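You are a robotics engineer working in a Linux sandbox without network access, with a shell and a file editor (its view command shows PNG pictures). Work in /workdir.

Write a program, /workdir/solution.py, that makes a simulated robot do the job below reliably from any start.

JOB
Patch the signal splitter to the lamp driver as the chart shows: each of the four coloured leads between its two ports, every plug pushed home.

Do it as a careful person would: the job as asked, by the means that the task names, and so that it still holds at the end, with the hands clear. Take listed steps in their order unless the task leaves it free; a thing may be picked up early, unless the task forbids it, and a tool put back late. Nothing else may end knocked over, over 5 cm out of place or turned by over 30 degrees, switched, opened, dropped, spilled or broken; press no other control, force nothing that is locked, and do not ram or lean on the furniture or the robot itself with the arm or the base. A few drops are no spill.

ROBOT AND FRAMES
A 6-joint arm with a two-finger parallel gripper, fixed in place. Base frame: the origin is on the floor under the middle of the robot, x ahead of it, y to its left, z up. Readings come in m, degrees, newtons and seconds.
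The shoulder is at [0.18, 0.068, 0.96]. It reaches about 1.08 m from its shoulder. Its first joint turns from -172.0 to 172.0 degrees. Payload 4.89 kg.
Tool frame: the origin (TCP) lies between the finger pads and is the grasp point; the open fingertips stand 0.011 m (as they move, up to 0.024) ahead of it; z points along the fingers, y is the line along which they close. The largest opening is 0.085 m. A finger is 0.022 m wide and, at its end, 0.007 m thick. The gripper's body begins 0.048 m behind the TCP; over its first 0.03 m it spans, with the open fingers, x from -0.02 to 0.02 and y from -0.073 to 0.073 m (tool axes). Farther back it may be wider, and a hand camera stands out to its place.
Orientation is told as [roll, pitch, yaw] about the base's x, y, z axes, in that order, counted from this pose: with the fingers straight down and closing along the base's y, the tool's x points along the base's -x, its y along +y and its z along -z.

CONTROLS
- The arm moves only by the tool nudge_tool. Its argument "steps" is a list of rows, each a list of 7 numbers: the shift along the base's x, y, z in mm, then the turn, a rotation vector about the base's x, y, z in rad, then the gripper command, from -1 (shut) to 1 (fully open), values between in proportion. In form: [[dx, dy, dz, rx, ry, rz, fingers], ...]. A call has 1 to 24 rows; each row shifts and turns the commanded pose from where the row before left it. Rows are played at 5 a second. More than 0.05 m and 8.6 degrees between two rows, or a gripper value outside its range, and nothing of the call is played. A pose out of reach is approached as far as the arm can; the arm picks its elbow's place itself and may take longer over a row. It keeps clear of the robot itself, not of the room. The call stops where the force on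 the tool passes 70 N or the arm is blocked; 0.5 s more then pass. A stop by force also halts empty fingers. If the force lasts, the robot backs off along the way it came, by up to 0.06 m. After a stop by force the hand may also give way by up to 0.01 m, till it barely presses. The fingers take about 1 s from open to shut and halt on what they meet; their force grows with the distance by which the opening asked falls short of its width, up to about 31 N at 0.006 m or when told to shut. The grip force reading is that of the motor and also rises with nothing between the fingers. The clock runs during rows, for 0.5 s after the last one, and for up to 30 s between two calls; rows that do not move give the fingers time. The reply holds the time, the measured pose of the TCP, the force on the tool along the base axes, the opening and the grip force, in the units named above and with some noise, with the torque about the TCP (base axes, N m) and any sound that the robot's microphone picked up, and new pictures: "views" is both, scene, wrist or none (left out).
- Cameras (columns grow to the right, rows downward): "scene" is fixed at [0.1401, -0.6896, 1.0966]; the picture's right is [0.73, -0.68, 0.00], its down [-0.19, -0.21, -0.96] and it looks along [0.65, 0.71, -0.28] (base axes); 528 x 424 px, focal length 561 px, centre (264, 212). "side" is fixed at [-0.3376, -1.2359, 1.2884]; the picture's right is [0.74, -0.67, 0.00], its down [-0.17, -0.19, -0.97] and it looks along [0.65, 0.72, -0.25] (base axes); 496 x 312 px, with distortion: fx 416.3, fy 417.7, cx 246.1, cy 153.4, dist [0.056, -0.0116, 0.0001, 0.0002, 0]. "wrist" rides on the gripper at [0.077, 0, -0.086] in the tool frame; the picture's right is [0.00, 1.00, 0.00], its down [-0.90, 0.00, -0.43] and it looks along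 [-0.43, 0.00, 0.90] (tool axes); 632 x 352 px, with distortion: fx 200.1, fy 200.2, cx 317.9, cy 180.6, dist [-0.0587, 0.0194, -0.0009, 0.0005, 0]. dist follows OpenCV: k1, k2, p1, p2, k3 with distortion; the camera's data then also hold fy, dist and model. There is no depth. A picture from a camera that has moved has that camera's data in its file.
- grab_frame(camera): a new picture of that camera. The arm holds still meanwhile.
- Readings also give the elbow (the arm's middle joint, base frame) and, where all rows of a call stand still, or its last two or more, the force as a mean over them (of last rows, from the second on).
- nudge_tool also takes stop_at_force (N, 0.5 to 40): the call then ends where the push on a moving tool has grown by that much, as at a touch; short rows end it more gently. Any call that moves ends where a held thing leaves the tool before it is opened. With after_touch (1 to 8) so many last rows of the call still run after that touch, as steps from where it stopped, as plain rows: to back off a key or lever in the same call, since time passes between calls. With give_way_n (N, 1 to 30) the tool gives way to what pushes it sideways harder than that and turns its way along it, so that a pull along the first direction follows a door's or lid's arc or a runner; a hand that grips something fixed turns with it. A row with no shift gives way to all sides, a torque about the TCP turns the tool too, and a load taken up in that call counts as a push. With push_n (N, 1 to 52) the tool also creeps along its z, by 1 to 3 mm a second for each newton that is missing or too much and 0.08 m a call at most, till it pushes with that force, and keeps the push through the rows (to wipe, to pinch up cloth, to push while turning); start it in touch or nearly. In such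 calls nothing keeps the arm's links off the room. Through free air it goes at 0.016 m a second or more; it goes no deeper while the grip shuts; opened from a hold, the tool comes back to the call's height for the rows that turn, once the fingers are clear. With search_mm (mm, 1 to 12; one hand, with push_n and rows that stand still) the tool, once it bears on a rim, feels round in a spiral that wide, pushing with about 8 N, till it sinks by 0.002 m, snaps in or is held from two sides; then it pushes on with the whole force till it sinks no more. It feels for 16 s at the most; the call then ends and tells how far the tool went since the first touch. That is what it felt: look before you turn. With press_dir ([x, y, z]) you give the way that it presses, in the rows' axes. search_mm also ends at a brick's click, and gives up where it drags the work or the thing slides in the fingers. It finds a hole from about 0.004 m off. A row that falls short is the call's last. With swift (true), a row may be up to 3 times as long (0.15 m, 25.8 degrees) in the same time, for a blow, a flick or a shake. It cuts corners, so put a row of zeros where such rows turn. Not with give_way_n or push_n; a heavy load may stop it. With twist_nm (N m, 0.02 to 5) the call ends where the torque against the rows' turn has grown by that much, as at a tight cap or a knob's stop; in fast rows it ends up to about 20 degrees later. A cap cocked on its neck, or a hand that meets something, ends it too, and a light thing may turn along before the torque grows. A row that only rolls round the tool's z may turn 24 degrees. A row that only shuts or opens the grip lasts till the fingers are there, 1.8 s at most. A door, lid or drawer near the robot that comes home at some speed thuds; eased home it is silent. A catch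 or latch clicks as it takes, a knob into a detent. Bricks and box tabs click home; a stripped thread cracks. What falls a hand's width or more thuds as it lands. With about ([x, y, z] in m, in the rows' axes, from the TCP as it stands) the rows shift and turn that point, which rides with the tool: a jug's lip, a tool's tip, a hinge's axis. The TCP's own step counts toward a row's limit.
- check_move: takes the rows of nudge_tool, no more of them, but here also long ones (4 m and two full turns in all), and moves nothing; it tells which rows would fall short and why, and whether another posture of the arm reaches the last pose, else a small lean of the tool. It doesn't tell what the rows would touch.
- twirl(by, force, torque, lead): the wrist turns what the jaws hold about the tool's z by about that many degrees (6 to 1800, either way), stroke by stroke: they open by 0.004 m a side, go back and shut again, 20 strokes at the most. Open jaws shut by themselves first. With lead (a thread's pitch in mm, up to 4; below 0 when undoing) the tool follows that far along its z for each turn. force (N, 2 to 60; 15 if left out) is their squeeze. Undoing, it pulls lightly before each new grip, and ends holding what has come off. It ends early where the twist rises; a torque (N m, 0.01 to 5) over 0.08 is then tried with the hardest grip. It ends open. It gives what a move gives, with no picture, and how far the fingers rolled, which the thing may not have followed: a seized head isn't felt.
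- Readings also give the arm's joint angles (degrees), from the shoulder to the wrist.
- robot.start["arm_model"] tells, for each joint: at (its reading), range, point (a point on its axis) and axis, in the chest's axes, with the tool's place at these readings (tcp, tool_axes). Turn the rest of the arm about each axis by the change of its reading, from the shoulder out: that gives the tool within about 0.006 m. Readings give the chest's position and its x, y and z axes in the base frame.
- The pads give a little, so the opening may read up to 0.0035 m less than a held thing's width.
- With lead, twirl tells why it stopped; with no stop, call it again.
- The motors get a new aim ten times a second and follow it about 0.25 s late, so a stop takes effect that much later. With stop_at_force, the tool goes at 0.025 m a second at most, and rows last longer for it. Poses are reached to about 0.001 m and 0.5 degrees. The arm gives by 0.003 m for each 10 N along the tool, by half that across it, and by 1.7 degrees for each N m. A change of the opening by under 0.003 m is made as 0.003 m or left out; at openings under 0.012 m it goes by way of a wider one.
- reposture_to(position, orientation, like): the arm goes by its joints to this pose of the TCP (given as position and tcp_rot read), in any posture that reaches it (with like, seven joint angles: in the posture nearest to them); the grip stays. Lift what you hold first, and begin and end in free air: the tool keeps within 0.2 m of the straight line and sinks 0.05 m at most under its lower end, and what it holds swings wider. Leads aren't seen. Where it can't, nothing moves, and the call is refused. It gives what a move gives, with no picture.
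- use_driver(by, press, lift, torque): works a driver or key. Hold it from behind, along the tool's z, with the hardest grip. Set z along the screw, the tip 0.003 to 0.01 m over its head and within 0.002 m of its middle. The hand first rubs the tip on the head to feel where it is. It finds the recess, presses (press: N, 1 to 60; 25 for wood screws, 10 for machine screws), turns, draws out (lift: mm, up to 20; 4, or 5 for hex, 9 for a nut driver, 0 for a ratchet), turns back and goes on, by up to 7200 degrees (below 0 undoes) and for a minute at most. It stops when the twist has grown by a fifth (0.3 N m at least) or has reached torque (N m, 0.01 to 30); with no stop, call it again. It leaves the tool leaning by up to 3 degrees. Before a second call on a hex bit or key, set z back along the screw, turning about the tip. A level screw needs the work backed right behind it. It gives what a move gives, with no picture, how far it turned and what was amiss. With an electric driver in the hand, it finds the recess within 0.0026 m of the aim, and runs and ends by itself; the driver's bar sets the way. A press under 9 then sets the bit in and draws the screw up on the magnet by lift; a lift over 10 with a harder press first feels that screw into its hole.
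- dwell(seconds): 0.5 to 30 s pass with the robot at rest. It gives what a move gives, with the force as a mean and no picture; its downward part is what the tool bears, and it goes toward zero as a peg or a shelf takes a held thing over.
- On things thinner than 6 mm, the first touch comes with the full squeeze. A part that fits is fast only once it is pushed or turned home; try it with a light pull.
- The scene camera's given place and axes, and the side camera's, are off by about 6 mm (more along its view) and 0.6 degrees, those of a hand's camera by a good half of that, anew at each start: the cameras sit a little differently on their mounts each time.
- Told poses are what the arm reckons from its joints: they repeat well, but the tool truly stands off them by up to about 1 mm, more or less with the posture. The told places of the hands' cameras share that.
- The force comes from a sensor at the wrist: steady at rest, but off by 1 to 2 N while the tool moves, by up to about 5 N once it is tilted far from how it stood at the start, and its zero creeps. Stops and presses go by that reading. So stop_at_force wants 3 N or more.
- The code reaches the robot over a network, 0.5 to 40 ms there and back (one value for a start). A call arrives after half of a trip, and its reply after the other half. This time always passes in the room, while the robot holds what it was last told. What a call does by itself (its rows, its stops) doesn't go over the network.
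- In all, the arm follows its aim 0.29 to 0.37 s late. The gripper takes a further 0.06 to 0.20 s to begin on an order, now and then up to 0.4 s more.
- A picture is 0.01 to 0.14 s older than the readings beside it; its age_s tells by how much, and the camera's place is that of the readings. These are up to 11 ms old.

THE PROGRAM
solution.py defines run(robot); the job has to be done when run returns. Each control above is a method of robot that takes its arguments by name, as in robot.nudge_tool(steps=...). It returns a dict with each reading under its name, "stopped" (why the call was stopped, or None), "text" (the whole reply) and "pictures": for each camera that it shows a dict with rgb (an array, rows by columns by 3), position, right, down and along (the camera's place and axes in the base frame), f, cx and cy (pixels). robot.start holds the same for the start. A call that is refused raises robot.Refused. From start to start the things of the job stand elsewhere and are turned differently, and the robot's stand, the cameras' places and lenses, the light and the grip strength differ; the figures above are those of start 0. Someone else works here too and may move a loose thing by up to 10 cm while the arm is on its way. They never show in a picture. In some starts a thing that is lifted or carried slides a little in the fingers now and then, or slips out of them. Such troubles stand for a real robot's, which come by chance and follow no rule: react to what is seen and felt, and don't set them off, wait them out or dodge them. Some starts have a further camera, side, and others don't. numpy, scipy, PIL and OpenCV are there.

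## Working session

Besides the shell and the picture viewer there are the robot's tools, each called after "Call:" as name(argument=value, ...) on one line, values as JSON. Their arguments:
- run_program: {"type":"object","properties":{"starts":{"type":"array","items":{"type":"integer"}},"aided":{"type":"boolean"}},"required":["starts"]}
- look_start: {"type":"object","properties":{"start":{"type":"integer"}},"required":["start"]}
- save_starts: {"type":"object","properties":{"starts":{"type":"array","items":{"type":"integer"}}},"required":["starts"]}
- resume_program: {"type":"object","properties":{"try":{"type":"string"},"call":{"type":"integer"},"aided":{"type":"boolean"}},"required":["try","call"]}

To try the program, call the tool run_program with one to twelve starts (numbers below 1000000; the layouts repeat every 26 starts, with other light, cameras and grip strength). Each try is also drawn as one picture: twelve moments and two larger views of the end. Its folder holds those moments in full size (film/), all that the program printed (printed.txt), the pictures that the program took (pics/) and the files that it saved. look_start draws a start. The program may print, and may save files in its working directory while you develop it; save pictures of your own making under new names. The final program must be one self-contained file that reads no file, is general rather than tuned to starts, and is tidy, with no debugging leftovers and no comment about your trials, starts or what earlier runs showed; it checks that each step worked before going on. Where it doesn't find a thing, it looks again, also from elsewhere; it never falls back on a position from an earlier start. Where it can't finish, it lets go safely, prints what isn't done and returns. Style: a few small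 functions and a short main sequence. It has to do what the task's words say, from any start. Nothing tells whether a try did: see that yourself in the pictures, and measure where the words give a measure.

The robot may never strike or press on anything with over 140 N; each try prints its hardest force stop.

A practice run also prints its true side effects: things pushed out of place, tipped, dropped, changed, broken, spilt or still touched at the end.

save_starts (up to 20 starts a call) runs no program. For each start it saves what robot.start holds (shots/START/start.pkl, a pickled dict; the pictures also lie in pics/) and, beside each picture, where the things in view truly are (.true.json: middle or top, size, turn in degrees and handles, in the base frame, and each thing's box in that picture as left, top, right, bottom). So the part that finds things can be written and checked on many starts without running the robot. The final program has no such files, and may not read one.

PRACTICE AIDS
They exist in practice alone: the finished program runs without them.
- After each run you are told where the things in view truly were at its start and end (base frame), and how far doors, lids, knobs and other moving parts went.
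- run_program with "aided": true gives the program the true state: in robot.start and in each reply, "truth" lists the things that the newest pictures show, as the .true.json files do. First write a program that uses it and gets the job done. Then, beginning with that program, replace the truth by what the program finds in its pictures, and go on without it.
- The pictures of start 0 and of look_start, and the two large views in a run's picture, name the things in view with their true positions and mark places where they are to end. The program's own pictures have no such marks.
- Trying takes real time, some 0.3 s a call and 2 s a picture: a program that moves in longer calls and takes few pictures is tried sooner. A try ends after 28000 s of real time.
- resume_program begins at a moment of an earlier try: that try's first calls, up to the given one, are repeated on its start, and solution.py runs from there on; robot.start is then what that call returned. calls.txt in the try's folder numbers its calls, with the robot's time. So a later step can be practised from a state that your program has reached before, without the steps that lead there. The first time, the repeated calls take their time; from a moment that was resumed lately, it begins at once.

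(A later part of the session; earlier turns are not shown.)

```bash
cd /workdir && sed -n 330,640p solution.py
```

```text
def read_chart(view, box, labels):
    """For each colour, the numbers of its splitter port and its driver port."""
    colours, mapping = chart_bars(view, box)
    columns = []
    for names, (left, right) in zip(labels, [(-0.4, -0.06), (1.05, 1.78)]):
        words = []
        for row in range(4):
            patch = np.dstack(np.meshgrid(np.arange(left, right, 0.008), row + np.linspace(-0.47, 0.47, 34)))
            flat = cv2.perspectiveTransform(patch, mapping)
            words.append(word_shape(-view.sample(view.grey, box.middle + flat @ np.array([box.right, -UP]))))
        likeness = np.array(words) @ names.T
        ranked = sorted((likeness[range(4), order].sum(), order) for order in itertools.permutations(range(4)))
        if ranked[-1][0] < 2.0 or ranked[-1][0] - ranked[-2][0] < 0.15:
            raise Trouble("the chart could not be read")
        columns.append(ranked[-1][1])
    return dict(zip(colours, zip(*columns)))


def find_boxes(arm, attempt):
    """Find and measure both boxes; gives them with the labels of their ports."""
    ahead, aside, height = OVERVIEWS[attempt]
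    views = []
    for y in sorted((aside - 0.1, aside + 0.1), key=lambda y: abs(y - arm.place[1])):
        arm.move(arm.pivot + (ahead, y, height), attitude(0, 35), rest=2, views="wrist")
        views.append(arm.view())
    guess, boxes, views = guess_splitter(views), [], []
    for name in ("splitter", "driver"):
        views.append(arm.look(guess.middle, 0.25, guess.yaw, 58))
        boxes.append(find_box(views[-1], guess))
        if boxes[-1] is None:
            raise Trouble(f"the ports of the {name} were not found")
        guess = Box(boxes[0].middle + boxes[0].right * BOX_SPACING, boxes[0].yaw)
    close = []
    for box, side in zip(boxes[::-1], (1, -1)):
        views.append(arm.look(box.middle, 0.24, box.yaw + 40 * side, 50))
        views.append(arm.look(box.middle, 0.20, box.yaw, 70))
        close.insert(0, views[-1])
        arm.move(box.middle - 0.07 * box.inward + 0.07 * UP, attitude(box.yaw, 10), rest=2, views="wrist")
        views += [arm.view(), arm.look(box.middle, 0.24, box.yaw - 40 * side, 50)]
    boxes, arm.mount = calibrate(views, boxes)
    return boxes, [port_labels(View(view.picture, arm.mount), box, ink)
                   for view, box, ink in zip(close, boxes, (1, -1))]


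def survey(arm):
    """The bench, with the port that the chart gives for each end of each lead."""
    for attempt in range(len(OVERVIEWS)):
        try:
            boxes, labels = find_boxes(arm, attempt)
            bench = Bench(boxes)
            place = bench.middle - 0.2 * bench.inward - OVERVIEWS[attempt][1] * bench.right + 0.33 * UP
            arm.move(place, attitude(bench.yaw, 55), rest=2, views="wrist")
            chart = read_chart(arm.view(), boxes[0], labels)
            bench.ports = {(name, side): boxes[side].ports[chart[name][side]] for name in chart for side in (0, 1)}
            return bench
        except Trouble as trouble:
            print(f"Looking again: {trouble}.")
    raise Trouble("the boxes and the chart could not be made out")


class Solid:
    """An upright block on the bench: the middle of its foot, its yaw, and its length, width and height."""

    def __init__(self, foot, yaw, size):
        self.size = np.array(size)
        self.axes = np.array([heading(yaw), heading(yaw + 90), UP])
        self.corners = foot + np.array([*itertools.product((-0.5, 0.5), (-0.5, 0.5), (0, 1))]) * size @ self.axes

    def gap(self, points):
        """How far points are from it."""
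        outside = np.abs((points - self.corners.mean(0)) @ self.axes.T) - self.size / 2
        return np.linalg.norm(np.maximum(outside, 0), axis=-1)


class Bench:
    """The two boxes and the top they stand on. A lead's end is a pair (colour, box number)."""

    def __init__(self, boxes):
        self.boxes, self.ports, self.seated, self.home = boxes, {}, set(), set()
        self.middle = (boxes[0].middle + boxes[1].middle) / 2 - PORT_HEIGHT * UP
        self.yaw = (boxes[0].yaw + boxes[1].yaw) / 2
        self.inward, self.right = heading(self.yaw), heading(self.yaw - 90)

    def loose(self, colour):
        """The ends of a lead that are not in their ports."""
        return [(colour, side) for side in (0, 1) if (colour, side) not in self.seated]

    def raised(self, place, height):
        """The place at this height over the bench."""
        return np.r_[place[:2], self.middle[2] + height]

    def distance(self, place):
        """How far in front of the ports a place is."""
        return (self.middle - place) @ self.inward

    def solids(self):
        """The boxes and the seated plugs."""
        cases = [Solid(self.raised(box.middle + box.inward * BOX_DEPTH / 2, 0), box.yaw,
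                       (BOX_DEPTH, BOX_WIDTH, BOX_HEIGHT)) for box in self.boxes]
        return cases + [Solid(self.ports[end] - self.inward * 0.024 - 0.009 * UP, self.yaw, (0.052, 0.02, 0.018))
                        for end in self.seated]

    def clearance(self, points):
        """How far points keep from the solids and from the room behind the boxes, where the chart stands."""
        behind = Solid(self.middle + self.inward * 0.3, self.yaw, (0.4, 0.62, 0.33))
        return min(solid.gap(points).min() for solid in self.solids() + [behind])


@functools.cache
def plug_patterns(step):
    """For each yaw, the patterns of a plug's barrel, its cord and its black collar."""
    places, patterns = grid(np.zeros(3), heading(0), heading(90), (0.096, 0.096), step), []
    for yaw in range(0, 360, round(step * 5000)):
        along, across = places @ heading(yaw), np.abs(places @ heading(yaw + 90))

        def patch(back, front, half):
            inside = np.minimum(np.minimum(along - back, front - along), half - across)
            return np.clip(0.5 + inside / step, 0, 1).astype(np.float32)

        barrel = patch(-0.019, 0.019, 0.008)
        halo = patch(-0.029, 0.029, 0.014) - barrel
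        collar = patch(-0.031, -0.02, 0.0045) - patch(0.02, 0.031, 0.0045)
        cord = patch(-0.045, -0.033, 0.005) - patch(0.033, 0.045, 0.005)
        patterns.append((yaw, barrel / barrel.sum() - halo / halo.sum(),
                         0.3 * cord / np.abs(cord).sum(), 0.3 * collar / np.abs(collar).sum()))
    return patterns


Spot = collections.namedtuple("Spot", "score place yaw")


class Plan:
    """A picture redrawn as a map of what lies on the bench."""

    def __init__(self, view, bench, middle, size, step):
        self.places = grid(bench.raised(middle, PLUG_RADIUS), heading(0), heading(90), size, step)
        self.step, seen = step, np.ones_like(view.grey)
        for solid in bench.solids():
            cv2.fillConvexPoly(seen, cv2.convexHull(view.project(solid.corners).round().astype(np.int32)), 0)
        self.layers = {name: view.sample(layer * seen, self.places) for name, layer in view.layers.items()}
        self.on_bench = cv2.blur(self.layers["wood"], (round(0.08 / step),) * 2) > 0.1
        disc = cv2.getStructuringElement(cv2.MORPH_ELLIPSE, (round(0.0045 / step) * 2 + 1,) * 2)
        self.barrels = {name: cv2.morphologyEx(self.layers[name], cv2.MORPH_OPEN, disc) for name in TINTS}
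        self.plugs = {name: self.find_plugs(name) if bench.loose(name) else [] for name in TINTS}
        self.bodies = {name: self.outline(self.plugs[name][:len(bench.loose(name))]) for name in TINTS}

    def outline(self, plugs):
        """A layer of these plugs, each with its collar and its pin."""
        layer = np.zeros(self.on_bench.shape)
        for plug in (plug for plug in plugs if plug.score > 0.6):
            along, across = ((self.places - plug.place) @ heading(plug.yaw + turn) for turn in (0, 90))
            half = np.interp(along, [-0.031, -0.02, -0.019, 0.019, 0.02, 0.049],
                             [0.003, 0.006, PLUG_RADIUS, PLUG_RADIUS, 0.003, 0.003], left=0, right=0)
            layer[np.abs(across) < half] = 1
        return layer

    def find_plugs(self, colour):
        """The likeliest loose plugs of a colour, the best first: the barrel's middle and the way the pin points."""
        layers = self.barrels[colour], self.layers[colour], self.layers["black"]
        best, yaws = np.zeros(self.on_bench.shape), np.zeros(self.on_bench.shape)
        for yaw, *patterns in plug_patterns(self.step):
            score = sum(cv2.filter2D(layer, -1, pattern) for layer, pattern in zip(layers, patterns))
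            yaws[score > best], best = yaw, np.maximum(best, score)
        peaks = (best == ndimage.maximum_filter(best, round(0.024 / self.step))) & (best > 0.35) & self.on_bench
        return sorted(map(Spot, best[peaks], self.places[peaks], yaws[peaks]), key=lambda plug: -plug.score)

    def cord(self, colour):
        """Spots along the plain stretches of a lead's cord."""
        points = self.places[(self.layers[colour] - self.barrels[colour] > 0.35) & self.on_bench]
        left, spots = points, []
        while len(left):
            near = points[np.linalg.norm(points - left[0], axis=1) < 0.014]
            left = left[np.linalg.norm(left - left[0], axis=1) > 0.008]
            spread, axes = np.linalg.eigh(np.cov(near[:, :2].T, bias=True))
            if spread[0] < 0.003 ** 2 and spread[1] > 0.006 ** 2:
                spots.append(Spot(1.0, near.mean(0), yaw_of(axes[:, 1])))
        return spots

    def cover(self, layers, middle, yaw, size):
        """The area (square mm) that these layers cover within a rectangle."""
        cells = (grid(middle, heading(yaw), heading(yaw + 90), size, 0.001) - self.places[0, 0]) / self.step
        return sum(ndimage.map_coordinates(layer, [cells[..., 1], cells[..., 0]], order=1).sum() for layer in layers)

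    def litter(self, colour, *rectangle):
        """The area that the other leads cover there."""
        return self.cover([self.layers[name] for name in TINTS if name != colour], *rectangle)

    def crowding(self, colour, *rectangle):
        """The area that the other leads' plugs cover there."""
        return self.cover([self.bodies[name] for name in TINTS if name != colour], *rectangle)


def plug_shift(view, colour, middle, ahead):
    """How far ahead of middle a plug's barrel is, told by the black collar behind it; None if no such plug shows."""
    along, shifts = np.arange(-0.037, -0.009, 0.0005), np.arange(-0.026, 0.016, 0.0005)
    top = np.interp(along, [-0.031, -0.0191, -0.019], [0.003, 0.0055, PLUG_RADIUS])
    collar, across = (along > -0.031) & (along < -0.019), np.cross(ahead, UP)
    places = middle + (shifts[:, None] + along)[..., None] * ahead + top[:, None] * UP
    darkness = view.layers["black"] - view.layers[colour]
    lines = [view.sample(darkness, places + side * across) for side in (-0.0015, 0, 0.0015)]
    score = np.max([line[:, collar].mean(1) - line[:, ~collar].mean(1) for line in lines], 0)
    shift = shifts[score > score.max() - 0.04].mean() if score.max() > 0.8 else 0.0
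    barrel = grid(middle + shift * ahead + 0.006 * UP, ahead, across, (0.03, 0.008), 0.001)
    return shift if view.sample(view.layers[colour], barrel).mean() > 0.15 else None


def hand_outline(opening):
    """Points on the hull of the hand and its camera, in the tool frame."""
    tiers, heights = [0, 0.02, 0.04, 0.05, 0.06, 0.1, 0.12, 0.26], np.r_[0:0.08:0.004, 0.08:0.26:0.02]
    half_x = np.interp(heights, tiers, [0.011, 0.012, 0.0195, 0.0195, 0.0195, 0.03, 0.045, 0.05])
    half_y = np.interp(heights, tiers, [0.007, 0.012, 0.022, 0.035, 0.039, 0.04, 0.04, 0.04]) + opening / 2
    rim = [(a, b) for a in np.linspace(-1, 1, 5) for b in np.linspace(-1, 1, 7)]
    hand = [(a * x, b * y, TIP_LENGTH - h) for h, x, y in zip(heights, half_x, half_y) for a, b in rim]
    return np.vstack([hand, [CAMERA_IN_TOOL + (0.022 * a, 0.045 * b, 0.01) for a, b in rim]])


HAND = hand_outline(PLUG_OPENING)
Grasp = collections.namedtuple("Grasp", "cost place axes lean")
Sighting = collections.namedtuple("Sighting", "plug plan grasp")


def other_end(end):
    return end[0], 1 - end[1]


def has_room(arm, bench, place, axes):
    return not arm.overreach(place, axes).any() and bench.clearance(place + HAND @ axes.T) > 0.003


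def loop_reach(bench, end, place, length):
    """How far from the ports a lead, held this far from its loose plug, could shove one that is wholly loose."""
    if other_end(end) not in bench.seated or all(len(bench.loose(colour)) < 2 for colour in TINTS):
        return 0.0
    aside = (place - bench.ports[other_end(end)]) @ bench.right
    return (BARREL_LENGTH / 2 + bench.distance(place) + max(0.0, (LEAD_LENGTH - length) ** 2 - aside ** 2) ** 0.5) / 2


def plan_grasp(arm, bench, plan, colour, plug):
    """The best pose from which to take a plug by its barrel, or None if there is none."""
    if plan.litter(colour, plug.place, plug.yaw, (0.032, 0.008)) > 12:
        return None
    yaw, options = arm.turnable(plug.place, plug.yaw), []
    for back in (0.006, 0.001, 0.011):
        middle = plug.place - back * heading(plug.yaw)
        beside, across = (plan.litter(colour, middle, yaw, (0.024, width)) for width in (0.044, 0.012))
        if across > 25 or plan.crowding(colour, middle, yaw, (0.022, 0.038)) > 20:
            continue
        lowest = 0.0058 if beside > 15 else 0.0015
        for lean, roll in itertools.product((8, 0, 16), (0, 8, -8)):
            axes = attitude(yaw, lean, roll)
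            setback = (PLUG_RADIUS - lowest + (HAND @ axes[2]).min()) / axes[2, 2]
            depth, place = TIP_LENGTH - setback, middle - setback * axes[:, 2]
            cost = abs(lean - 8) / 20 + abs(roll) / 8 + abs(back - 0.006) * 60 + beside / 100 + across / 10
            if depth > 0.0015 and has_room(arm, bench, place, axes):
                options.append(Grasp(cost + 400 * max(0.0, 0.004 - depth), place, axes, lean))
    return min(options, key=lambda grasp: grasp.cost, default=None)


def plan_pinch(arm, bench, plan, colour, spot):
    """A pose from which to pinch the cord at a spot, or None."""
    footprint = spot.place, spot.yaw, (0.026, 0.04)
    if plan.litter(colour, *footprint) + plan.crowding(colour, *footprint) < 12:
        for lean, yaw in itertools.product((0, 15), (spot.yaw, spot.yaw + 180)):
            axes = attitude(yaw, lean)
            place = bench.raised(spot.place, 0) - (HAND @ axes[2]).min() * UP - TIP_LENGTH * axes[:, 2] * (1, 1, 0)
            if heading(yaw) @ heading(yaw_of(place - arm.pivot)) > -0.7 and has_room(arm, bench, place, axes):
                return Grasp(0.0, place, axes, lean)
    return None


def plan_drag(arm, bench, plan, end, plug, length, grasp):
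    """The shift of a cord, pinched this far from its plug, that brings the plug into the open; or None."""
    options, anchor = [], bench.ports[other_end(end)] - 0.06 * bench.inward
    loops = [plan.layers[colour] for colour in {colour for colour, _ in bench.seated} - {end[0]}]
    for yaw, distance in itertools.product(range(0, 360, 20), (0.06, 0.09, 0.13, 0.18)):
        path = grasp.place + 0.012 * UP + np.outer(np.linspace(0.25, 1, 4), distance * heading(yaw))
        hand, lane = bench.raised(path[-1], PLUG_RADIUS), (path[1], yaw, (distance + 0.03, 0.03))
        trail = yaw_of(plug.place - hand)
        goal = hand + length * heading(trail)
        taut = other_end(end) in bench.seated and np.linalg.norm(hand - anchor) + length > LEAD_LENGTH - 0.07
        spare = min(SAFE_DISTANCE - bench.distance(hand), LOOP_LIMIT - loop_reach(bench, end, hand, length))
        if taut or spare < 0 or np.linalg.norm(plug.place - hand) < length + 0.025:
            continue
        if plan.cover(loops, *lane) < 30 and all(has_room(arm, bench, place, grasp.axes) for place in path):
            room = min(bench.clearance(np.linspace(hand, goal + 0.03 * heading(trail), 8)), 0.07)
            litter = plan.litter(end[0], goal, trail, (0.05, 0.05)) + plan.litter(end[0], *lane)
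            cost = litter / 100 - 150 * room + 8 * distance - 60 * min(spare, 0.04)
            options.append((cost + 200 * np.linalg.norm(arm.overreach(goal, attitude(0))), distance * heading(yaw)))
    return min(options, key=lambda option: option[0], default=(0, None))[1]


def plan_tow(arm, bench, plans, end, plug):
    """Follow the cord from a plug to the first spot by which it can be dragged; gives that with the shift."""
    for plan in plans:
        spots, here, length = plan.cord(end[0]), plug.place - 0.03 * heading(plug.yaw), 0.03
        while spots and length < 0.28:
            spot, *spots = sorted(spots, key=lambda other: np.linalg.norm(other.place - here))
            here, length = spot.place, length + np.linalg.norm(spot.place - here)
            grasp = plan_pinch(arm, bench, plan, end[0], spot) if 0.043 < length < 0.28 else None
            by = grasp and plan_drag(arm, bench, plan, end, plug, length, grasp)
            if by is not None:
                return spot._replace(yaw=yaw_of(grasp.axes[:, 1]) - 90), by
    raise Trouble(f"there is no room to take the {end[0]} lead")


def loose_plugs(arm, bench, plans, colour):
    """Sightings of a lead's loose plugs, by the end that each is to be."""
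    ends, kept = bench.loose(colour), []
    found = [(plug, plan) for plan in plans for plug in plan.plugs[colour][:3]]
```

```bash
cd /workdir && sed -n 640,960p solution.py
```

```text
    found = [(plug, plan) for plan in plans for plug in plan.plugs[colour][:3]]
    for plug, plan in sorted(found, key=lambda pair: -pair[0].score):
        if len(kept) < len(ends) and all(np.linalg.norm(plug.place - other.plug.place) > 0.04 for other in kept):
            kept.append(Sighting(plug, plan, plan_grasp(arm, bench, plan, colour, plug)))
    kept.sort(key=lambda sighting: sighting.plug.place @ bench.right)
    if len(kept) == 1 < len(ends):
        ends = [ends[int((kept[0].plug.place - bench.middle) @ bench.right > 0)]]
    return dict(zip(ends, kept))


def scan(arm, bench, attempt):
    """Look over the bench's left and right half for loose plugs; each attempt looks from elsewhere."""
    arm.opening, plans = FULL_OPENING, []
    back, aside, distance, slope = SCANS[attempt % len(SCANS)]
    for side in sorted((-aside, aside), key=lambda side: -side * (arm.place - bench.middle) @ bench.right):
        middle = bench.middle - back * bench.inward + side * bench.right
        plans.append(Plan(arm.look(middle, distance, bench.yaw, slope), bench, middle, (0.6, 1.0), 0.002))
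    return {end: seen for colour in TINTS for end, seen in loose_plugs(arm, bench, plans, colour).items()}


def priority(arm, bench, sightings, end):
    """Lower goes first: begun leads, then leads near the boxes, by the plug that is easier to take."""
    seen, partner = sightings.get(end), sightings.get(other_end(end))
    if other_end(end) in bench.seated:
        return -5.0 if seen and seen.grasp else -3.0
    if seen is None:
        return 30.0
    cost = (seen.grasp.cost if seen.grasp else 7) - 2 * np.linalg.norm(seen.plug.place - arm.pivot)
    behind = (partner or seen).plug.place
    # Slack in the cord pushes the plug that stays behind, which may lie near the bench's edge.
    slack = max(0.0, LEAD_LENGTH - abs((behind - bench.ports[end]) @ bench.right))
    cost += slack * (1 + 200 * max(0.0, bench.distance(behind) - 0.17))
    return cost + 10 * (bench.distance(seen.plug.place) + bench.distance(behind))


def is_cramped(bench, seen):
    """Whether a loose plug is out of sight, can't be taken, or lies under the row of ports."""
    if seen is None or seen.grasp is None:
        return True
    return bench.distance(seen.plug.place) < 0.055 and abs((seen.plug.place - bench.middle) @ bench.right) < 0.29


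def plan_landing(bench, sightings, end):
    """Where to let a lead hang by this end, so that its other plug comes to lie clear of the other leads' plugs."""
    def room(landing):
        rest = bench.raised(landing - 0.09 * aside - 0.025 * bench.inward, PLUG_RADIUS)
        gaps = [seen.plug.place - rest for other, seen in sightings.items() if other[0] != end[0]]
        return min([0.045] + [np.hypot(gap @ bench.inward, 0.5 * gap @ aside) for gap in gaps])

    aside = -bench.right if end[1] else bench.right
    return max((bench.ports[end] + 0.5 * aside - back * bench.inward for back in (0.1, 0.07, 0.13)), key=room)


def close_plan(arm, bench, spot):
    return Plan(arm.look(spot.place, 0.2, spot.yaw, 20), bench, spot.place, (0.4, 0.4), 0.001)


def inspect(arm, bench, colour, plug):
    """Look at a plug from close by, following it if it has moved; None if it can't be made out."""
    for _ in range(3):
        plan = close_plan(arm, bench, plug)
        plugs = plan.plugs[colour]
        if not plugs:
            break
        old, plug = plug, max(plugs, key=lambda other: other.score - 2 * np.linalg.norm(other.place - plug.place))
        if np.linalg.norm(plug.place - old.place) < 0.02 and heading(plug.yaw) @ heading(old.yaw) > 0.9:
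            return Sighting(plug, plan, plan_grasp(arm, bench, plan, colour, plug))
    return None


def take(arm, bench, place, axes, widths):
    """Come down on a pose and shut the fingers on something within these widths."""
    arm.opening = PLUG_OPENING
    arm.move(bench.raised(place, CARRY_HEIGHT), axes, rest=4)
    arm.move(place, axes, step=0.005, stop_at_force=6)
    if arm.place[2] - place[2] > 0.0045:
        raise Trouble("the fingers met something on the way down")
    if not widths[0] < arm.fingers(0.0) < widths[1] or arm.reply["stopped"]:
        arm.fingers(PLUG_OPENING)
        raise Trouble("the fingers did not close on the right thing")


def carry(arm, place, axes=None, **options):
    """Move what is held, gently enough to notice a cord that catches."""
    place = place - arm.overreach(place, arm.axes if axes is None else axes)
    if not arm.move(place, axes, step=0.005, stop_at_force=9, **options) or not arm.holding:
        raise Trouble("the lead caught on something" if arm.holding else "the lead slipped from the fingers")


def let_go(arm, bench):
    """Open the fingers a little and rise clear of everything on the bench."""
    if arm.opening < PLUG_OPENING:
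        arm.fingers(PLUG_OPENING)
    if arm.place[2] < bench.middle[2] + CARRY_HEIGHT - 0.01:
        arm.move(bench.raised(arm.place, CARRY_HEIGHT), step=0.02)


def put_down(arm, bench):
    """Lay whatever is held on the bench, away from the boxes."""
    if arm.holding:
        arm.shift(-bench.inward * np.clip(0.085 - bench.distance(arm.place), 0, 0.12), step=0.005, stop_at_force=9)
        arm.move(bench.raised(arm.place, TIP_LENGTH + 0.006), step=0.005, stop_at_force=5)
    let_go(arm, bench)


def tow(arm, bench, plans, end, plug):
    """Drag a plug into the open by its cord."""
    spot, by = plan_tow(arm, bench, plans, end, plug)
    plan = close_plan(arm, bench, spot)
    near = [other for other in plan.cord(end[0]) if np.linalg.norm(other.place - spot.place) < 0.03]
    near.sort(key=lambda other: np.linalg.norm(other.place - spot.place))
    grasp = next(filter(None, (plan_pinch(arm, bench, plan, end[0], other) for other in near)), None)
    if grasp is None:
        raise Trouble(f"the {end[0]} cord is no longer free where it was")
    take(arm, bench, grasp.place, grasp.axes, CORD_WIDTHS)
    carry(arm, arm.place + 0.012 * UP)
    carry(arm, arm.place + by)
    carry(arm, arm.place - 0.015 * heading(yaw_of(by)))
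    let_go(arm, bench)


def fetch_in(arm, bench, colour, plug):
    """Move a plug away from the bench's edge, to the freest spot nearby."""
    seen = inspect(arm, bench, colour, plug)
    if seen is None or seen.grasp is None:
        raise Trouble(f"the {colour} plug near the edge can't be taken")
    plug, plan, grasp = seen
    shifts = [(bench.distance(plug.place) - distance) * bench.inward + ahead * heading(plug.yaw)
              for distance in (0.18, 0.195, 0.165, 0.15) for ahead in (0.0, 0.02, 0.04)]
    by = min(shifts, key=lambda by: plan.litter(colour, plug.place + by, plug.yaw, (0.09, 0.05)) // 40)
    take(arm, bench, grasp.place, grasp.axes, BARREL_WIDTHS)
    carry(arm, arm.place + 0.03 * UP)
    carry(arm, arm.place + by)
    put_down(arm, bench)


def pick_up(arm, bench, colour, seen):
    """Take a plug, draw it out from under what lies over its pin, and lift it; gives its middle in the tool frame."""
    plug, plan, grasp = seen
    take(arm, bench, grasp.place, grasp.axes, BARREL_WIDTHS)
    held, ahead = (plug.place - arm.place) @ arm.axes * (1, 0, 1), heading(plug.yaw)
    headroom = bench.clearance(bench.raised(plug.place, PORT_HEIGHT) + np.outer(np.linspace(0.02, 0.052, 5), ahead))
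    if headroom < 0.008 or plan.litter(colour, plug.place + 0.035 * ahead, plug.yaw, (0.06, 0.02)) > 10:
        steps = [arm.place - back * ahead + 0.003 * UP for back in np.arange(0.005, 0.066, 0.005)]
        carry(arm, [arm.place, *itertools.takewhile(lambda place: has_room(arm, bench, place, arm.axes), steps)][-1])
    carry(arm, bench.raised(arm.place, CARRY_HEIGHT))
    return held


def find_hole(arm, box, middle, held):
    """Feel for the hole, with the plug's middle near where its pin meets the port; gives how deep the pin went."""
    axes = arm.axes
    for right, tilt in FEEL_PATTERN:
        tilted = Rotation.from_rotvec(np.radians(tilt) * box.right).as_matrix() @ axes
        touch = middle - tilted @ held + 0.001 * right * box.right
        arm.move(touch - 0.007 * box.inward, tilted, step=0.01, rest=1)
        arm.move(touch + 0.016 * box.inward, step=0.002, stop_at_force=15)
        if not arm.holding:
            raise Trouble("the plug slipped from the fingers")
        if (depth := (arm.place - touch) @ box.inward) > 0.0095:
            return depth
        arm.move(touch - 0.007 * box.inward, step=0.01)
    raise Trouble("the pin did not find the hole")


def push(arm, bench, end, distance):
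    """Push in short steps till the plug snaps in and bottoms, resists hard or slides in the fingers; then let go."""
    box, arm.snapped = bench.boxes[end[1]], False
    arm.shift(box.inward * np.clip(distance, 0.002, 0.014), step=0.004)
    for _ in range(24):
        room = (box.middle - arm.place - 0.017 * arm.axes[:, 2]) @ box.inward
        if arm.snapped or arm.reply["stopped"] or room < 0.0145 or arm.reply["ft_force"] @ box.inward < -48:
            break
        arm.shift(0.002 * box.inward)
    if arm.snapped:
        arm.shift(0.003 * box.inward)
        bench.home.add(end)
    arm.shift(box.inward * 0.0003 * (arm.reply["ft_force"] @ box.inward), rest=1)
    let_go(arm, bench)


def shortfall(arm, bench, end):
    """By how much a plug in its port is short of home, as seen from above."""
    box, port = bench.boxes[end[1]], bench.ports[end]
    middle = port - box.inward * BARREL_LENGTH / 2
    arm.move(bench.raised(middle - 0.005 * box.inward, CARRY_HEIGHT), attitude(box.yaw, 8), step=0.02, rest=3,
             views="wrist")
    view = arm.view()
    shift = plug_shift(view, end[0], middle, box.inward)
    if shift is None and end in bench.home and hole_pixel(view, box, port) is None:
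        return 0.0  # Cords hide the plug, but its port is not empty.
    if shift is None or shift < -0.003:
        bench.home.discard(end)
    if shift is None or shift < -0.024:
        bench.seated.discard(end)
        raise Trouble(f"the {end[0]} plug is not in its port")
    return -shift


def regrip(arm, bench, end, distance):
    """Shut the fingers round a plug that sits in its port, at this distance from the box."""
    box = bench.boxes[end[1]]
    axes = attitude(box.yaw, 8)
    take(arm, bench, bench.ports[end] - distance * box.inward - 0.017 * axes[:, 2], axes, (0.003, 0.018))


def unplug(arm, bench, end):
    """Draw a plug out of its port and lift it; gives its middle in the tool frame."""
    distance = shortfall(arm, bench, end) + BARREL_LENGTH / 2
    regrip(arm, bench, end, distance + 0.005)
    held = (bench.ports[end] - distance * bench.inward - arm.place) @ arm.axes * (1, 0, 1)
    bench.home.discard(end)
    arm.shift(-0.05 * bench.inward, step=0.004)
    if not arm.holding:
        raise Trouble(f"the {end[0]} plug would not come out")
    bench.seated.discard(end)
    carry(arm, bench.raised(arm.place, CARRY_HEIGHT))
    return held


def secure(arm, bench, end):
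    """Make sure that a plug is home: push it by its shoulder if it isn't, and draw it out if that fails."""
    short = shortfall(arm, bench, end)
    if end not in bench.home:
        regrip(arm, bench, end, short + BARREL_LENGTH + 0.0135)
        push(arm, bench, end, short)
        if shortfall(arm, bench, end) < 0.0015:
            bench.home.add(end)
    if end not in bench.home:
        unplug(arm, bench, end)
        raise Trouble(f"the {end[0]} plug would not go home")


def lift_over(arm, bench, end, goal, axes, landing):
    """Lift the cord off the bench on the way to a port, as far as it comes freely, so that it shoves nothing.

    With a landing, the whole lead is lifted, so that its other plug comes down there.
    """
    if landing is not None:
        top, axes = bench.raised(landing, LEAD_LENGTH + 0.09), attitude(bench.yaw, 70)
    else:
        span = np.linalg.norm(bench.ports[end] - bench.ports[other_end(end)])
        top = bench.raised(goal, max(CARRY_HEIGHT, PORT_HEIGHT + max(0.0, 0.33 ** 2 - span ** 2) ** 0.5))
    arm.move(top - arm.overreach(top, axes), axes, step=0.005, stop_at_force=6)


def plug_in(arm, bench, end, held, lean, landing):
    """Carry the held plug to its port and push it home."""
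    box = bench.boxes[end[1]]
    axes, middle = attitude(box.yaw, lean), bench.ports[end] - box.inward * (BARREL_LENGTH / 2 + PIN_LENGTH)
    before = middle - axes @ held - 0.016 * box.inward
    carry(arm, arm.place + box.inward * ((before - arm.place) @ box.inward))
    if landing is not None or other_end(end) in bench.seated:
        lift_over(arm, bench, end, before, axes, landing)
    carry(arm, bench.raised(before, CARRY_HEIGHT), axes)
    carry(arm, before, axes, rest=2, views="wrist")
    shift = plug_shift(arm.view(), end[0], arm.place + arm.axes @ held, box.inward)
    if shift is None:
        raise Trouble(f"the {end[0]} plug is not in the fingers")
    depth = find_hole(arm, box, middle, held + shift * box.inward @ axes)
    bench.seated.add(end)
    push(arm, bench, end, PIN_LENGTH - depth)
    secure(arm, bench, end)


def connect(arm, bench, end, sightings, tries):
    """Plug one end in. If it can't be taken, free it instead: by its cord, or by laying the lead out anew."""
    colour, partner = end[0], other_end(end)
    seen = inspect(arm, bench, colour, sightings[end].plug) if end in sightings else None
    if seen and seen.grasp and tries["take"] < 2:
        tries["take"] += 1
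        anew = partner not in bench.seated and is_cramped(bench, sightings.get(partner))
        landing = plan_landing(bench, sightings, end) if anew else None
        return plug_in(arm, bench, end, pick_up(arm, bench, colour, seen), seen.grasp.lean, landing)
    tries["take"], tries["free"] = 0, tries["free"] + 1
    if partner in bench.seated and tries["free"] % 2 == 0:
        return plug_in(arm, bench, partner, unplug(arm, bench, partner), 8, plan_landing(bench, sightings, partner))
    if seen is None:
        raise Trouble(f"a {colour} plug could not be made out")
    return tow(arm, bench, (seen.plan, sightings[end].plan), end, seen.plug)


def strays(bench, sightings, colour):
    """The ends of the other, wholly loose leads whose plugs lie so near the edge that they could be pushed off."""
    return [end for end, seen in sightings.items() if end[0] != colour and other_end(end) not in bench.seated
            and bench.distance(seen.plug.place) > SAFE_DISTANCE]


def patch(arm, bench):
    """Connect end after end, till a last look shows every plug home or too much has gone wrong."""
    setbacks, tries = collections.Counter(), collections.defaultdict(collections.Counter)
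    for _ in range(MOST_ROUNDS):
        end, loose = None, [end for end in bench.ports if end not in bench.seated]
        try:
            if not loose:
                for end in sorted(bench.ports, key=lambda end: bench.ports[end] @ bench.right):
                    secure(arm, bench, end)
                return
            sightings = scan(arm, bench, sum(setbacks.values()))
            first = min(loose, key=lambda end: priority(arm, bench, sightings, end) + 1.5 * setbacks[end])
            stray = next((end for end in strays(bench, sightings, first[0]) if tries[end]["fetch"] < 2), None)
            if stray:
                tries[stray]["fetch"] += 1
                fetch_in(arm, bench, stray[0], sightings[stray].plug)
            else:
                end = first
                connect(arm, bench, end, sightings, tries[end])
        except (Trouble, arm.robot.Refused) as trouble:
            print(f"Trying again: {trouble}.")
            put_down(arm, bench)
        setbacks[end] += end not in bench.home


def run(robot):
    arm = Arm(robot)
    try:
        bench = survey(arm)
        patch(arm, bench)
        arm.shift(0.12 * UP - 0.1 * bench.inward)
    except (Trouble, robot.Refused) as trouble:
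        arm.fingers(FULL_OPENING)
```

```bash
cd /workdir && sed -n 950,970p solution.py; awk 'length>120' solution.py | wc -l; python3 -m pyflakes solution.py 2>&1 | head; python3 - <<'E'
import re,ast
src=open('solution.py').read()
t=ast.parse(src)
names=set()
for n in ast.walk(t):
    if isinstance(n,(ast.FunctionDef,ast.ClassDef)): names.add(n.name)
for n in t.body:
    if isinstance(n,ast.Assign):
        for m in ast.walk(n.targets[0]):
            if isinstance(m,ast.Name): names.add(m.id)
for nm in sorted(names):
    c=len(re.findall(r'\b'+nm+r'\b',src))
    if c<2: print(nm,c)
E
grep -n "NOTE\|open(\|pickle\|truth" solution.py; mkdir -p dev/v21 && cp solution.py dev/v21/solution_final.py
```

```text
        setbacks[end] += end not in bench.home


def run(robot):
    arm = Arm(robot)
    try:
        bench = survey(arm)
        patch(arm, bench)
        arm.shift(0.12 * UP - 0.1 * bench.inward)
    except (Trouble, robot.Refused) as trouble:
        arm.fingers(FULL_OPENING)
        print(f"The patching is not done: {trouble}.")
        return
    left = [f"{end[0]} at the {('splitter', 'driver')[end[1]]}" for end in bench.ports if end not in bench.home]
    print(f"Not plugged home: {', '.join(left)}." if left else "All four leads are patched.")
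0
python3.13: No module named pyflakes
run 1
```

Call:
run_program(starts=[129,142,133,135,128,132,137,139,145,141,126,131], aided=false)

```text
start 129: the program ran to its end; ended at 1003 s after 390 calls; force stops 0; side effects: none; picture: runs/021_start129/film.png
truly, at the start (base frame, m): blue patch lead middle [0.754, -0.137, 0.723]; blue plug middle [0.698, 0.132, 0.728], turned 12.0 degrees; blue plug middle [0.81, -0.407, 0.728], turned -168.0 degrees; red patch lead middle [0.84, 0.101, 0.723]; red plug middle [0.786, 0.371, 0.728], turned 11.0 degrees; red plug middle [0.893, -0.168, 0.728], turned -168.0 degrees; green patch lead middle [0.842, -0.1, 0.723]; green plug middle [0.83, 0.175, 0.728], turned 2.0 degrees; green plug middle [0.855, -0.375, 0.728], turned -177.0 degrees; yellow patch lead middle [0.886, 0.008, 0.723]; yellow plug middle [0.907, 0.282, 0.728], turned -5.0 degrees; yellow plug middle [0.864, -0.266, 0.728], turned 175.0 degrees
truly, at the end (base frame, m): blue patch lead middle [0.784, -0.05, 0.735]; blue plug middle [0.91, 0.109, 0.754], turned -90.0 degrees; blue plug middle [0.91, -0.213, 0.754], turned -90.0 degrees; red patch lead middle [0.805, 0.013, 0.748]; red plug middle [0.91, 0.213, 0.754], turned 90.0 degrees; red plug middle [0.91, -0.161, 0.754], turned 90.0 degrees; green patch lead middle [0.804, -0.046, 0.758]; green plug middle [0.91, 0.057, 0.754], turned -90.0 degrees; green plug middle [0.91, -0.109, 0.754], turned -90.0 degrees; yellow patch lead middle [0.862, -0.018, 0.748]; yellow plug middle [0.91, -0.057, 0.754], turned -91.0 degrees; yellow plug middle [0.91, 0.161, 0.754], turned -90.0 degrees; patch chart middle [1.147, 0.02, 0.877], turned -92.0 degrees
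Trying again: the yellow plug would not go home.
Trying again: a yellow plug could not be made out.
Trying again: the yellow plug would not go home.
Trying again: the yellow plug is not in its port.
All four leads are patched.

start 142: the program ran to its end; ended at 678 s after 243 calls; force stops 0; side effects: none; picture: runs/021_start142/film.png
truly, at the start (base frame, m): blue patch lead middle [0.745, 0.05, 0.723]; blue plug middle [0.794, 0.32, 0.728], turned -11.0 degrees; blue plug middle [0.695, -0.221, 0.728], turned 169.0 degrees; red patch lead middle [0.747, -0.114, 0.724]; red plug middle [0.681, 0.15, 0.728], turned 24.0 degrees; red plug middle [0.76, -0.388, 0.728], turned 179.0 degrees; green patch lead middle [0.888, -0.167, 0.723]; green plug middle [0.877, 0.108, 0.728], turned 2.0 degrees; green plug middle [0.899, -0.442, 0.728], turned -178.0 degrees; yellow patch lead middle [0.874, -0.036, 0.723]; yellow plug middle [0.903, 0.238, 0.728], turned -6.0 degrees; yellow plug middle [0.843, -0.309, 0.728], turned 174.0 degrees
truly, at the end (base frame, m): blue patch lead middle [0.795, -0.085, 0.733]; blue plug middle [0.91, 0.059, 0.754], turned -90.0 degrees; blue plug middle [0.91, -0.263, 0.754], turned -90.0 degrees; red patch lead middle [0.801, -0.031, 0.734]; red plug middle [0.91, 0.163, 0.754], turned -89.0 degrees; red plug middle [0.91, -0.211, 0.754], turned -90.0 degrees; green patch lead middle [0.765, -0.058, 0.737]; green plug middle [0.91, 0.007, 0.754], turned 90.0 degrees; green plug middle [0.91, -0.159, 0.754], turned 90.0 degrees; yellow patch lead middle [0.777, -0.033, 0.735]; yellow plug middle [0.91, 0.111, 0.754], turned -89.0 degrees; yellow plug middle [0.91, -0.107, 0.754], turned -90.0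 degrees; patch chart middle [1.177, -0.057, 0.877], turned -71.0 degrees
All four leads are patched.

start 133: the program ran to its end; ended at 936 s after 314 calls; force stops 0; side effects: none; picture: runs/021_start133/film.png
truly, at the start (base frame, m): blue patch lead middle [0.591, 0.01, 0.723]; blue plug middle [0.596, 0.285, 0.728], turned -1.0 degrees; blue plug middle [0.586, -0.265, 0.728], turned 179.0 degrees; red patch lead middle [0.631, -0.142, 0.723]; red plug middle [0.651, 0.133, 0.728], turned -4.0 degrees; red plug middle [0.611, -0.416, 0.728], turned 176.0 degrees; green patch lead middle [0.794, -0.221, 0.725]; green plug middle [0.81, 0.053, 0.728], turned -4.0 degrees; green plug middle [0.772, -0.495, 0.728], turned 175.0 degrees; yellow patch lead middle [0.794, -0.124, 0.724]; yellow plug middle [0.803, 0.15, 0.728], turned -8.0 degrees; yellow plug middle [0.828, -0.395, 0.728], turned -167.0 degrees
truly, at the end (base frame, m): blue patch lead middle [0.683, -0.154, 0.738]; blue plug middle [0.81, 0.009, 0.754], turned -90.0 degrees; blue plug middle [0.81, -0.313, 0.754], turned -90.0 degrees; red patch lead middle [0.698, -0.076, 0.744]; red plug middle [0.81, 0.113, 0.754], turned -90.0 degrees; red plug middle [0.81, -0.261, 0.754], turned -90.0 degrees; green patch lead middle [0.665, -0.108, 0.733]; green plug middle [0.81, -0.043, 0.754], turned -90.0 degrees; green plug middle [0.81, -0.209, 0.754], turned -90.0 degrees; yellow patch lead middle [0.667, -0.046, 0.737]; yellow plug middle [0.81, 0.061, 0.754], turned 90.0 degrees; yellow plug middle [0.81, -0.157, 0.754], turned 90.0 degrees
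Trying again: there is no room to take the blue lead.
All four leads are patched.

start 135: the program ran to its end; ended at 697 s after 242 calls; force stops 0; side effects: none; picture: runs/021_start135/film.png
truly, at the start (base frame, m): blue patch lead middle [0.54, -0.072, 0.724]; blue plug middle [0.588, 0.198, 0.728], turned -8.0 degrees; blue plug middle [0.505, -0.343, 0.728], turned 179.0 degrees; red patch lead middle [0.531, -0.146, 0.723]; red plug middle [0.531, 0.117, 0.728], turned -18.0 degrees; red plug middle [0.559, -0.413, 0.728], turned 172.0 degrees; green patch lead middle [0.659, -0.243, 0.724]; green plug middle [0.707, 0.026, 0.728], turned -7.0 degrees; green plug middle [0.628, -0.516, 0.728], turned 176.0 degrees; yellow patch lead middle [0.672, -0.052, 0.723]; yellow plug middle [0.652, 0.219, 0.728], turned 3.0 degrees; yellow plug middle [0.688, -0.324, 0.728], turned 177.0 degrees
truly, at the end (base frame, m): blue patch lead middle [0.587, -0.192, 0.733]; blue plug middle [0.71, -0.041, 0.754], turned -90.0 degrees; blue plug middle [0.71, -0.363, 0.754], turned -90.0 degrees; red patch lead middle [0.6, -0.127, 0.737]; red plug middle [0.71, 0.063, 0.754], turned -89.0 degrees; red plug middle [0.71, -0.311, 0.754], turned -90.0 degrees; green patch lead middle [0.563, -0.168, 0.736]; green plug middle [0.71, -0.093, 0.754], turned -90.0 degrees; green plug middle [0.71, -0.259, 0.754], turned -90.0 degrees; yellow patch lead middle [0.575, -0.13, 0.736]; yellow plug middle [0.71, 0.011, 0.754], turned -90.0 degrees; yellow plug middle [0.71, -0.207, 0.754], turned -90.0 degrees
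All four leads are patched.

start 128: the program ran to its end; ended at 656 s after 230 calls; force stops 0; side effects: none; picture: runs/021_start128/film.png
truly, at the start (base frame, m): blue patch lead middle [0.558, 0.012, 0.723]; blue plug middle [0.552, 0.287, 0.728], turned 1.0 degrees; blue plug middle [0.564, -0.263, 0.728], turned -179.0 degrees; red patch lead middle [0.599, 0.002, 0.723]; red plug middle [0.594, 0.277, 0.728], turned 1.0 degrees; red plug middle [0.599, -0.273, 0.728], turned 178.0 degrees; green patch lead middle [0.719, -0.126, 0.724]; green plug middle [0.76, 0.143, 0.728], turned -10.0 degrees; green plug middle [0.658, -0.389, 0.728], turned 156.0 degrees; yellow patch lead middle [0.719, 0.033, 0.724]; yellow plug middle [0.762, 0.303, 0.728], turned -9.0 degrees; yellow plug middle [0.631, -0.221, 0.728], turned 148.0 degrees
truly, at the end (base frame, m): blue patch lead middle [0.642, -0.084, 0.736]; blue plug middle [0.76, 0.059, 0.754], turned -90.0 degrees; blue plug middle [0.76, -0.263, 0.754], turned -90.0 degrees; red patch lead middle [0.65, -0.029, 0.734]; red plug middle [0.76, 0.163, 0.754], turned -90.0 degrees; red plug middle [0.76, -0.211, 0.754], turned -90.0 degrees; green patch lead middle [0.612, -0.076, 0.736]; green plug middle [0.76, 0.007, 0.754], turned -90.0 degrees; green plug middle [0.76, -0.159, 0.754], turned -90.0 degrees; yellow patch lead middle [0.625, -0.022, 0.737]; yellow plug middle [0.76, 0.111, 0.754], turned 90.0 degrees; yellow plug middle [0.76, -0.107, 0.754], turned 91.0 degrees
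All four leads are patched.

start 132: the program ran to its end; ended at 628 s after 221 calls; force stops 0; side effects: none; picture: runs/021_start132/film.png
truly, at the start (base frame, m): blue patch lead middle [0.648, -0.031, 0.723]; blue plug middle [0.627, 0.243, 0.728], turned 4.0 degrees; blue plug middle [0.669, -0.305, 0.728], turned -176.0 degrees; red patch lead middle [0.694, 0.198, 0.723]; red plug middle [0.705, 0.472, 0.728], turned -2.0 degrees; red plug middle [0.684, -0.077, 0.728], turned 178.0 degrees; green patch lead middle [0.826, -0.064, 0.723]; green plug middle [0.856, 0.21, 0.728], turned -6.0 degrees; green plug middle [0.796, -0.337, 0.728], turned 174.0 degrees; yellow patch lead middle [0.811, 0.122, 0.723]; yellow plug middle [0.842, 0.396, 0.728], turned -7.0 degrees; yellow plug middle [0.78, -0.151, 0.728], turned 173.0 degrees
truly, at the end (base frame, m): blue patch lead middle [0.746, 0.014, 0.736]; blue plug middle [0.86, 0.159, 0.754], turned 89.0 degrees; blue plug middle [0.86, -0.163, 0.754], turned 90.0 degrees; red patch lead middle [0.752, 0.068, 0.735]; red plug middle [0.86, 0.263, 0.754], turned -90.0 degrees; red plug middle [0.86, -0.111, 0.754], turned -90.0 degrees; green patch lead middle [0.718, 0.03, 0.739]; green plug middle [0.86, 0.107, 0.754], turned -90.0 degrees; green plug middle [0.86, -0.059, 0.754], turned -90.0 degrees; yellow patch lead middle [0.722, 0.082, 0.738]; yellow plug middle [0.86, 0.211, 0.754], turned -90.0 degrees; yellow plug middle [0.86, -0.007, 0.754], turned -90.0 degrees; patch chart middle [1.115, -0.01, 0.877], turned -75.0 degrees
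All four leads are patched.

start 137: the program ran to its end; ended at 758 s after 246 calls; force stops 0; side effects: none; picture: runs/021_start137/film.png
truly, at the start (base frame, m): blue patch lead middle [0.688, -0.133, 0.723]; blue plug middle [0.625, 0.132, 0.728], turned 24.0 degrees; blue plug middle [0.711, -0.407, 0.728], turned -177.0 degrees; red patch lead middle [0.702, 0.077, 0.723]; red plug middle [0.68, 0.35, 0.728], turned 3.0 degrees; red plug middle [0.778, -0.182, 0.728], turned -150.0 degrees; green patch lead middle [0.779, -0.141, 0.723]; green plug middle [0.764, 0.134, 0.728], turned 3.0 degrees; green plug middle [0.795, -0.415, 0.728], turned -177.0 degrees; yellow patch lead middle [0.827, -0.006, 0.723]; yellow plug middle [0.836, 0.269, 0.728], turned -2.0 degrees; yellow plug middle [0.818, -0.28, 0.728], turned 178.0 degrees
truly, at the end (base frame, m): blue patch lead middle [0.735, -0.095, 0.736]; blue plug middle [0.86, 0.059, 0.754], turned -90.0 degrees; blue plug middle [0.86, -0.263, 0.754], turned -90.0 degrees; red patch lead middle [0.75, -0.032, 0.742]; red plug middle [0.86, 0.163, 0.754], turned 91.0 degrees; red plug middle [0.86, -0.211, 0.754], turned 90.0 degrees; green patch lead middle [0.739, -0.104, 0.738]; green plug middle [0.86, 0.007, 0.754], turned -90.0 degrees; green plug middle [0.86, -0.159, 0.754], turned -90.0 degrees; yellow patch lead middle [0.73, -0.029, 0.736]; yellow plug middle [0.86, 0.111, 0.754], turned -90.0 degrees; yellow plug middle [0.86, -0.107, 0.754], turned -90.0 degrees
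All four leads are patched.

start 139: the program ran to its end; ended at 630 s after 220 calls; force stops 0; side effects: none; picture: runs/021_start139/film.png
truly, at the start (base frame, m): blue patch lead middle [0.633, -0.141, 0.723]; blue plug middle [0.61, 0.127, 0.728], turned -6.0 degrees; blue plug middle [0.691, -0.407, 0.728], turned -171.0 degrees; red patch lead middle [0.643, 0.043, 0.724]; red plug middle [0.642, 0.318, 0.728], turned 1.0 degrees; red plug middle [0.645, -0.23, 0.728], turned -175.0 degrees; green patch lead middle [0.765, -0.138, 0.724]; green plug middle [0.778, 0.137, 0.728], turned -5.0 degrees; green plug middle [0.769, -0.413, 0.728], turned -177.0 degrees; yellow patch lead middle [0.768, 0.015, 0.723]; yellow plug middle [0.755, 0.289, 0.728], turned 3.0 degrees; yellow plug middle [0.789, -0.258, 0.728], turned -174.0 degrees
truly, at the end (base frame, m): blue patch lead middle [0.698, -0.061, 0.735]; blue plug middle [0.81, 0.109, 0.754], turned -90.0 degrees; blue plug middle [0.81, -0.213, 0.754], turned -90.0 degrees; red patch lead middle [0.7, 0.026, 0.734]; red plug middle [0.81, 0.213, 0.754], turned -90.0 degrees; red plug middle [0.81, -0.161, 0.754], turned -90.0 degrees; green patch lead middle [0.669, -0.023, 0.748]; green plug middle [0.81, 0.057, 0.754], turned 90.0 degrees; green plug middle [0.81, -0.109, 0.754], turned 90.0 degrees; yellow patch lead middle [0.666, 0.044, 0.739]; yellow plug middle [0.81, 0.161, 0.754], turned -90.0 degrees; yellow plug middle [0.81, -0.057, 0.754], turned -90.0 degrees
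All four leads are patched.

start 145: the program ran to its end; ended at 776 s after 274 calls; force stops 0; side effects: none; picture: runs/021_start145/film.png
truly, at the start (base frame, m): blue patch lead middle [0.647, -0.041, 0.723]; blue plug middle [0.655, 0.234, 0.728], turned -2.0 degrees; blue plug middle [0.638, -0.315, 0.728], turned 178.0 degrees; red patch lead middle [0.72, 0.024, 0.723]; red plug middle [0.761, 0.296, 0.728], turned -9.0 degrees; red plug middle [0.679, -0.248, 0.728], turned 171.0 degrees; green patch lead middle [0.856, -0.182, 0.723]; green plug middle [0.853, 0.093, 0.728], turned 1.0 degrees; green plug middle [0.863, -0.457, 0.728], turned -179.0 degrees; yellow patch lead middle [0.818, -0.017, 0.723]; yellow plug middle [0.811, 0.258, 0.728], turned 1.0 degrees; yellow plug middle [0.824, -0.292, 0.728], turned -179.0 degrees
truly, at the end (base frame, m): blue patch lead middle [0.746, -0.085, 0.734]; blue plug middle [0.86, 0.059, 0.754], turned -90.0 degrees; blue plug middle [0.86, -0.263, 0.754], turned -90.0 degrees; red patch lead middle [0.749, -0.028, 0.733]; red plug middle [0.86, 0.163, 0.754], turned -89.0 degrees; red plug middle [0.86, -0.211, 0.754], turned -91.0 degrees; green patch lead middle [0.713, -0.07, 0.735]; green plug middle [0.86, 0.007, 0.754], turned -90.0 degrees; green plug middle [0.86, -0.159, 0.754], turned -90.0 degrees; yellow patch lead middle [0.722, -0.022, 0.736]; yellow plug middle [0.86, 0.111, 0.754], turned -90.0 degrees; yellow plug middle [0.86, -0.107, 0.754], turned -90.0 degrees
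Trying again: the fingers met something on the way down.
All four leads are patched.

start 141: the program ran to its end; ended at 800 s after 288 calls; force stops 0; side effects: none; picture: runs/021_start141/film.png
truly, at the start (base frame, m): blue patch lead middle [0.651, 0.059, 0.723]; blue plug middle [0.651, 0.334, 0.728], turned 0.0 degrees; blue plug middle [0.652, -0.216, 0.728], turned 180.0 degrees; red patch lead middle [0.701, 0.078, 0.723]; red plug middle [0.687, 0.353, 0.728], turned 3.0 degrees; red plug middle [0.716, -0.196, 0.728], turned -177.0 degrees; green patch lead middle [0.743, -0.097, 0.724]; green plug middle [0.661, 0.164, 0.728], turned 16.0 degrees; green plug middle [0.79, -0.366, 0.728], turned -180.0 degrees; yellow patch lead middle [0.778, 0.1, 0.724]; yellow plug middle [0.804, 0.373, 0.728], turned -4.0 degrees; yellow plug middle [0.756, -0.173, 0.728], turned -177.0 degrees
truly, at the end (base frame, m): blue patch lead middle [0.744, -0.033, 0.737]; blue plug middle [0.86, 0.109, 0.754], turned 90.0 degrees; blue plug middle [0.86, -0.213, 0.754], turned 90.0 degrees; red patch lead middle [0.75, 0.018, 0.745]; red plug middle [0.86, 0.213, 0.754], turned -90.0 degrees; red plug middle [0.86, -0.161, 0.754], turned -90.0 degrees; green patch lead middle [0.726, -0.014, 0.738]; green plug middle [0.86, 0.057, 0.754], turned -90.0 degrees; green plug middle [0.86, -0.109, 0.754], turned -89.0 degrees; yellow patch lead middle [0.721, 0.042, 0.739]; yellow plug middle [0.86, 0.161, 0.754], turned -90.0 degrees; yellow plug middle [0.86, -0.057, 0.754], turned -90.0 degrees
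Looking again: the chart was not found.
Looking again: the chart was not found.
All four leads are patched.

start 126: the program ran to its end; ended at 537 s after 205 calls; force stops 0; side effects: none; picture: runs/021_start126/film.png
truly, at the start (base frame, m): blue patch lead middle [0.616, -0.082, 0.723]; blue plug middle [0.624, 0.193, 0.728], turned -2.0 degrees; blue plug middle [0.607, -0.357, 0.728], turned 178.0 degrees; red patch lead middle [0.593, 0.066, 0.723]; red plug middle [0.594, 0.341, 0.728], turned 0.0 degrees; red plug middle [0.593, -0.209, 0.728], turned 180.0 degrees; green patch lead middle [0.65, 0.062, 0.723]; green plug middle [0.664, 0.336, 0.728], turned -3.0 degrees; green plug middle [0.635, -0.213, 0.728], turned 177.0 degrees; yellow patch lead middle [0.728, 0.19, 0.723]; yellow plug middle [0.749, 0.464, 0.728], turned -5.0 degrees; yellow plug middle [0.706, -0.084, 0.728], turned 175.0 degrees
truly, at the end (base frame, m): blue patch lead middle [0.639, -0.009, 0.736]; blue plug middle [0.76, 0.159, 0.754], turned -90.0 degrees; blue plug middle [0.76, -0.163, 0.754], turned -90.0 degrees; red patch lead middle [0.644, 0.076, 0.738]; red plug middle [0.76, 0.263, 0.754], turned -89.0 degrees; red plug middle [0.76, -0.111, 0.754], turned -90.0 degrees; green patch lead middle [0.641, 0.044, 0.736]; green plug middle [0.76, 0.107, 0.754], turned -90.0 degrees; green plug middle [0.76, -0.059, 0.754], turned -90.0 degrees; yellow patch lead middle [0.633, 0.099, 0.738]; yellow plug middle [0.76, 0.211, 0.754], turned -90.0 degrees; yellow plug middle [0.76, -0.007, 0.754], turned 89.0 degrees
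All four leads are patched.

start 131: the program ran to its end; ended at 775 s after 252 calls; force stops 0; side effects: none; picture: runs/021_start131/film.png
truly, at the start (base frame, m): blue patch lead middle [0.519, -0.055, 0.723]; blue plug middle [0.503, 0.216, 0.728], turned -9.0 degrees; blue plug middle [0.563, -0.324, 0.728], turned -173.0 degrees; red patch lead middle [0.536, 0.087, 0.727]; red plug middle [0.515, 0.357, 0.728], turned 4.0 degrees; red plug middle [0.647, -0.149, 0.73], turned -135.0 degrees; green patch lead middle [0.668, 0.152, 0.724]; green plug middle [0.732, 0.419, 0.728], turned -12.0 degrees; green plug middle [0.605, -0.115, 0.728], turned 166.0 degrees; yellow patch lead middle [0.68, 0.163, 0.724]; yellow plug middle [0.677, 0.433, 0.728], turned -10.0 degrees; yellow plug middle [0.687, -0.108, 0.728], turned 173.0 degrees; patch chart middle [0.959, 0.153, 0.877], turned -83.0 degrees
truly, at the end (base frame, m): blue patch lead middle [0.582, -0.004, 0.738]; blue plug middle [0.71, 0.159, 0.754], turned -90.0 degrees; blue plug middle [0.71, -0.163, 0.754], turned -90.0 degrees; red patch lead middle [0.6, 0.075, 0.734]; red plug middle [0.71, 0.263, 0.754], turned -89.0 degrees; red plug middle [0.71, -0.111, 0.754], turned -90.0 degrees; green patch lead middle [0.565, 0.035, 0.733]; green plug middle [0.71, 0.107, 0.754], turned -90.0 degrees; green plug middle [0.71, -0.059, 0.754], turned -90.0 degrees; yellow patch lead middle [0.566, 0.103, 0.735]; yellow plug middle [0.71, 0.211, 0.754], turned -90.0 degrees; yellow plug middle [0.71, -0.007, 0.754], turned -90.0 degrees
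All four leads are patched.
```

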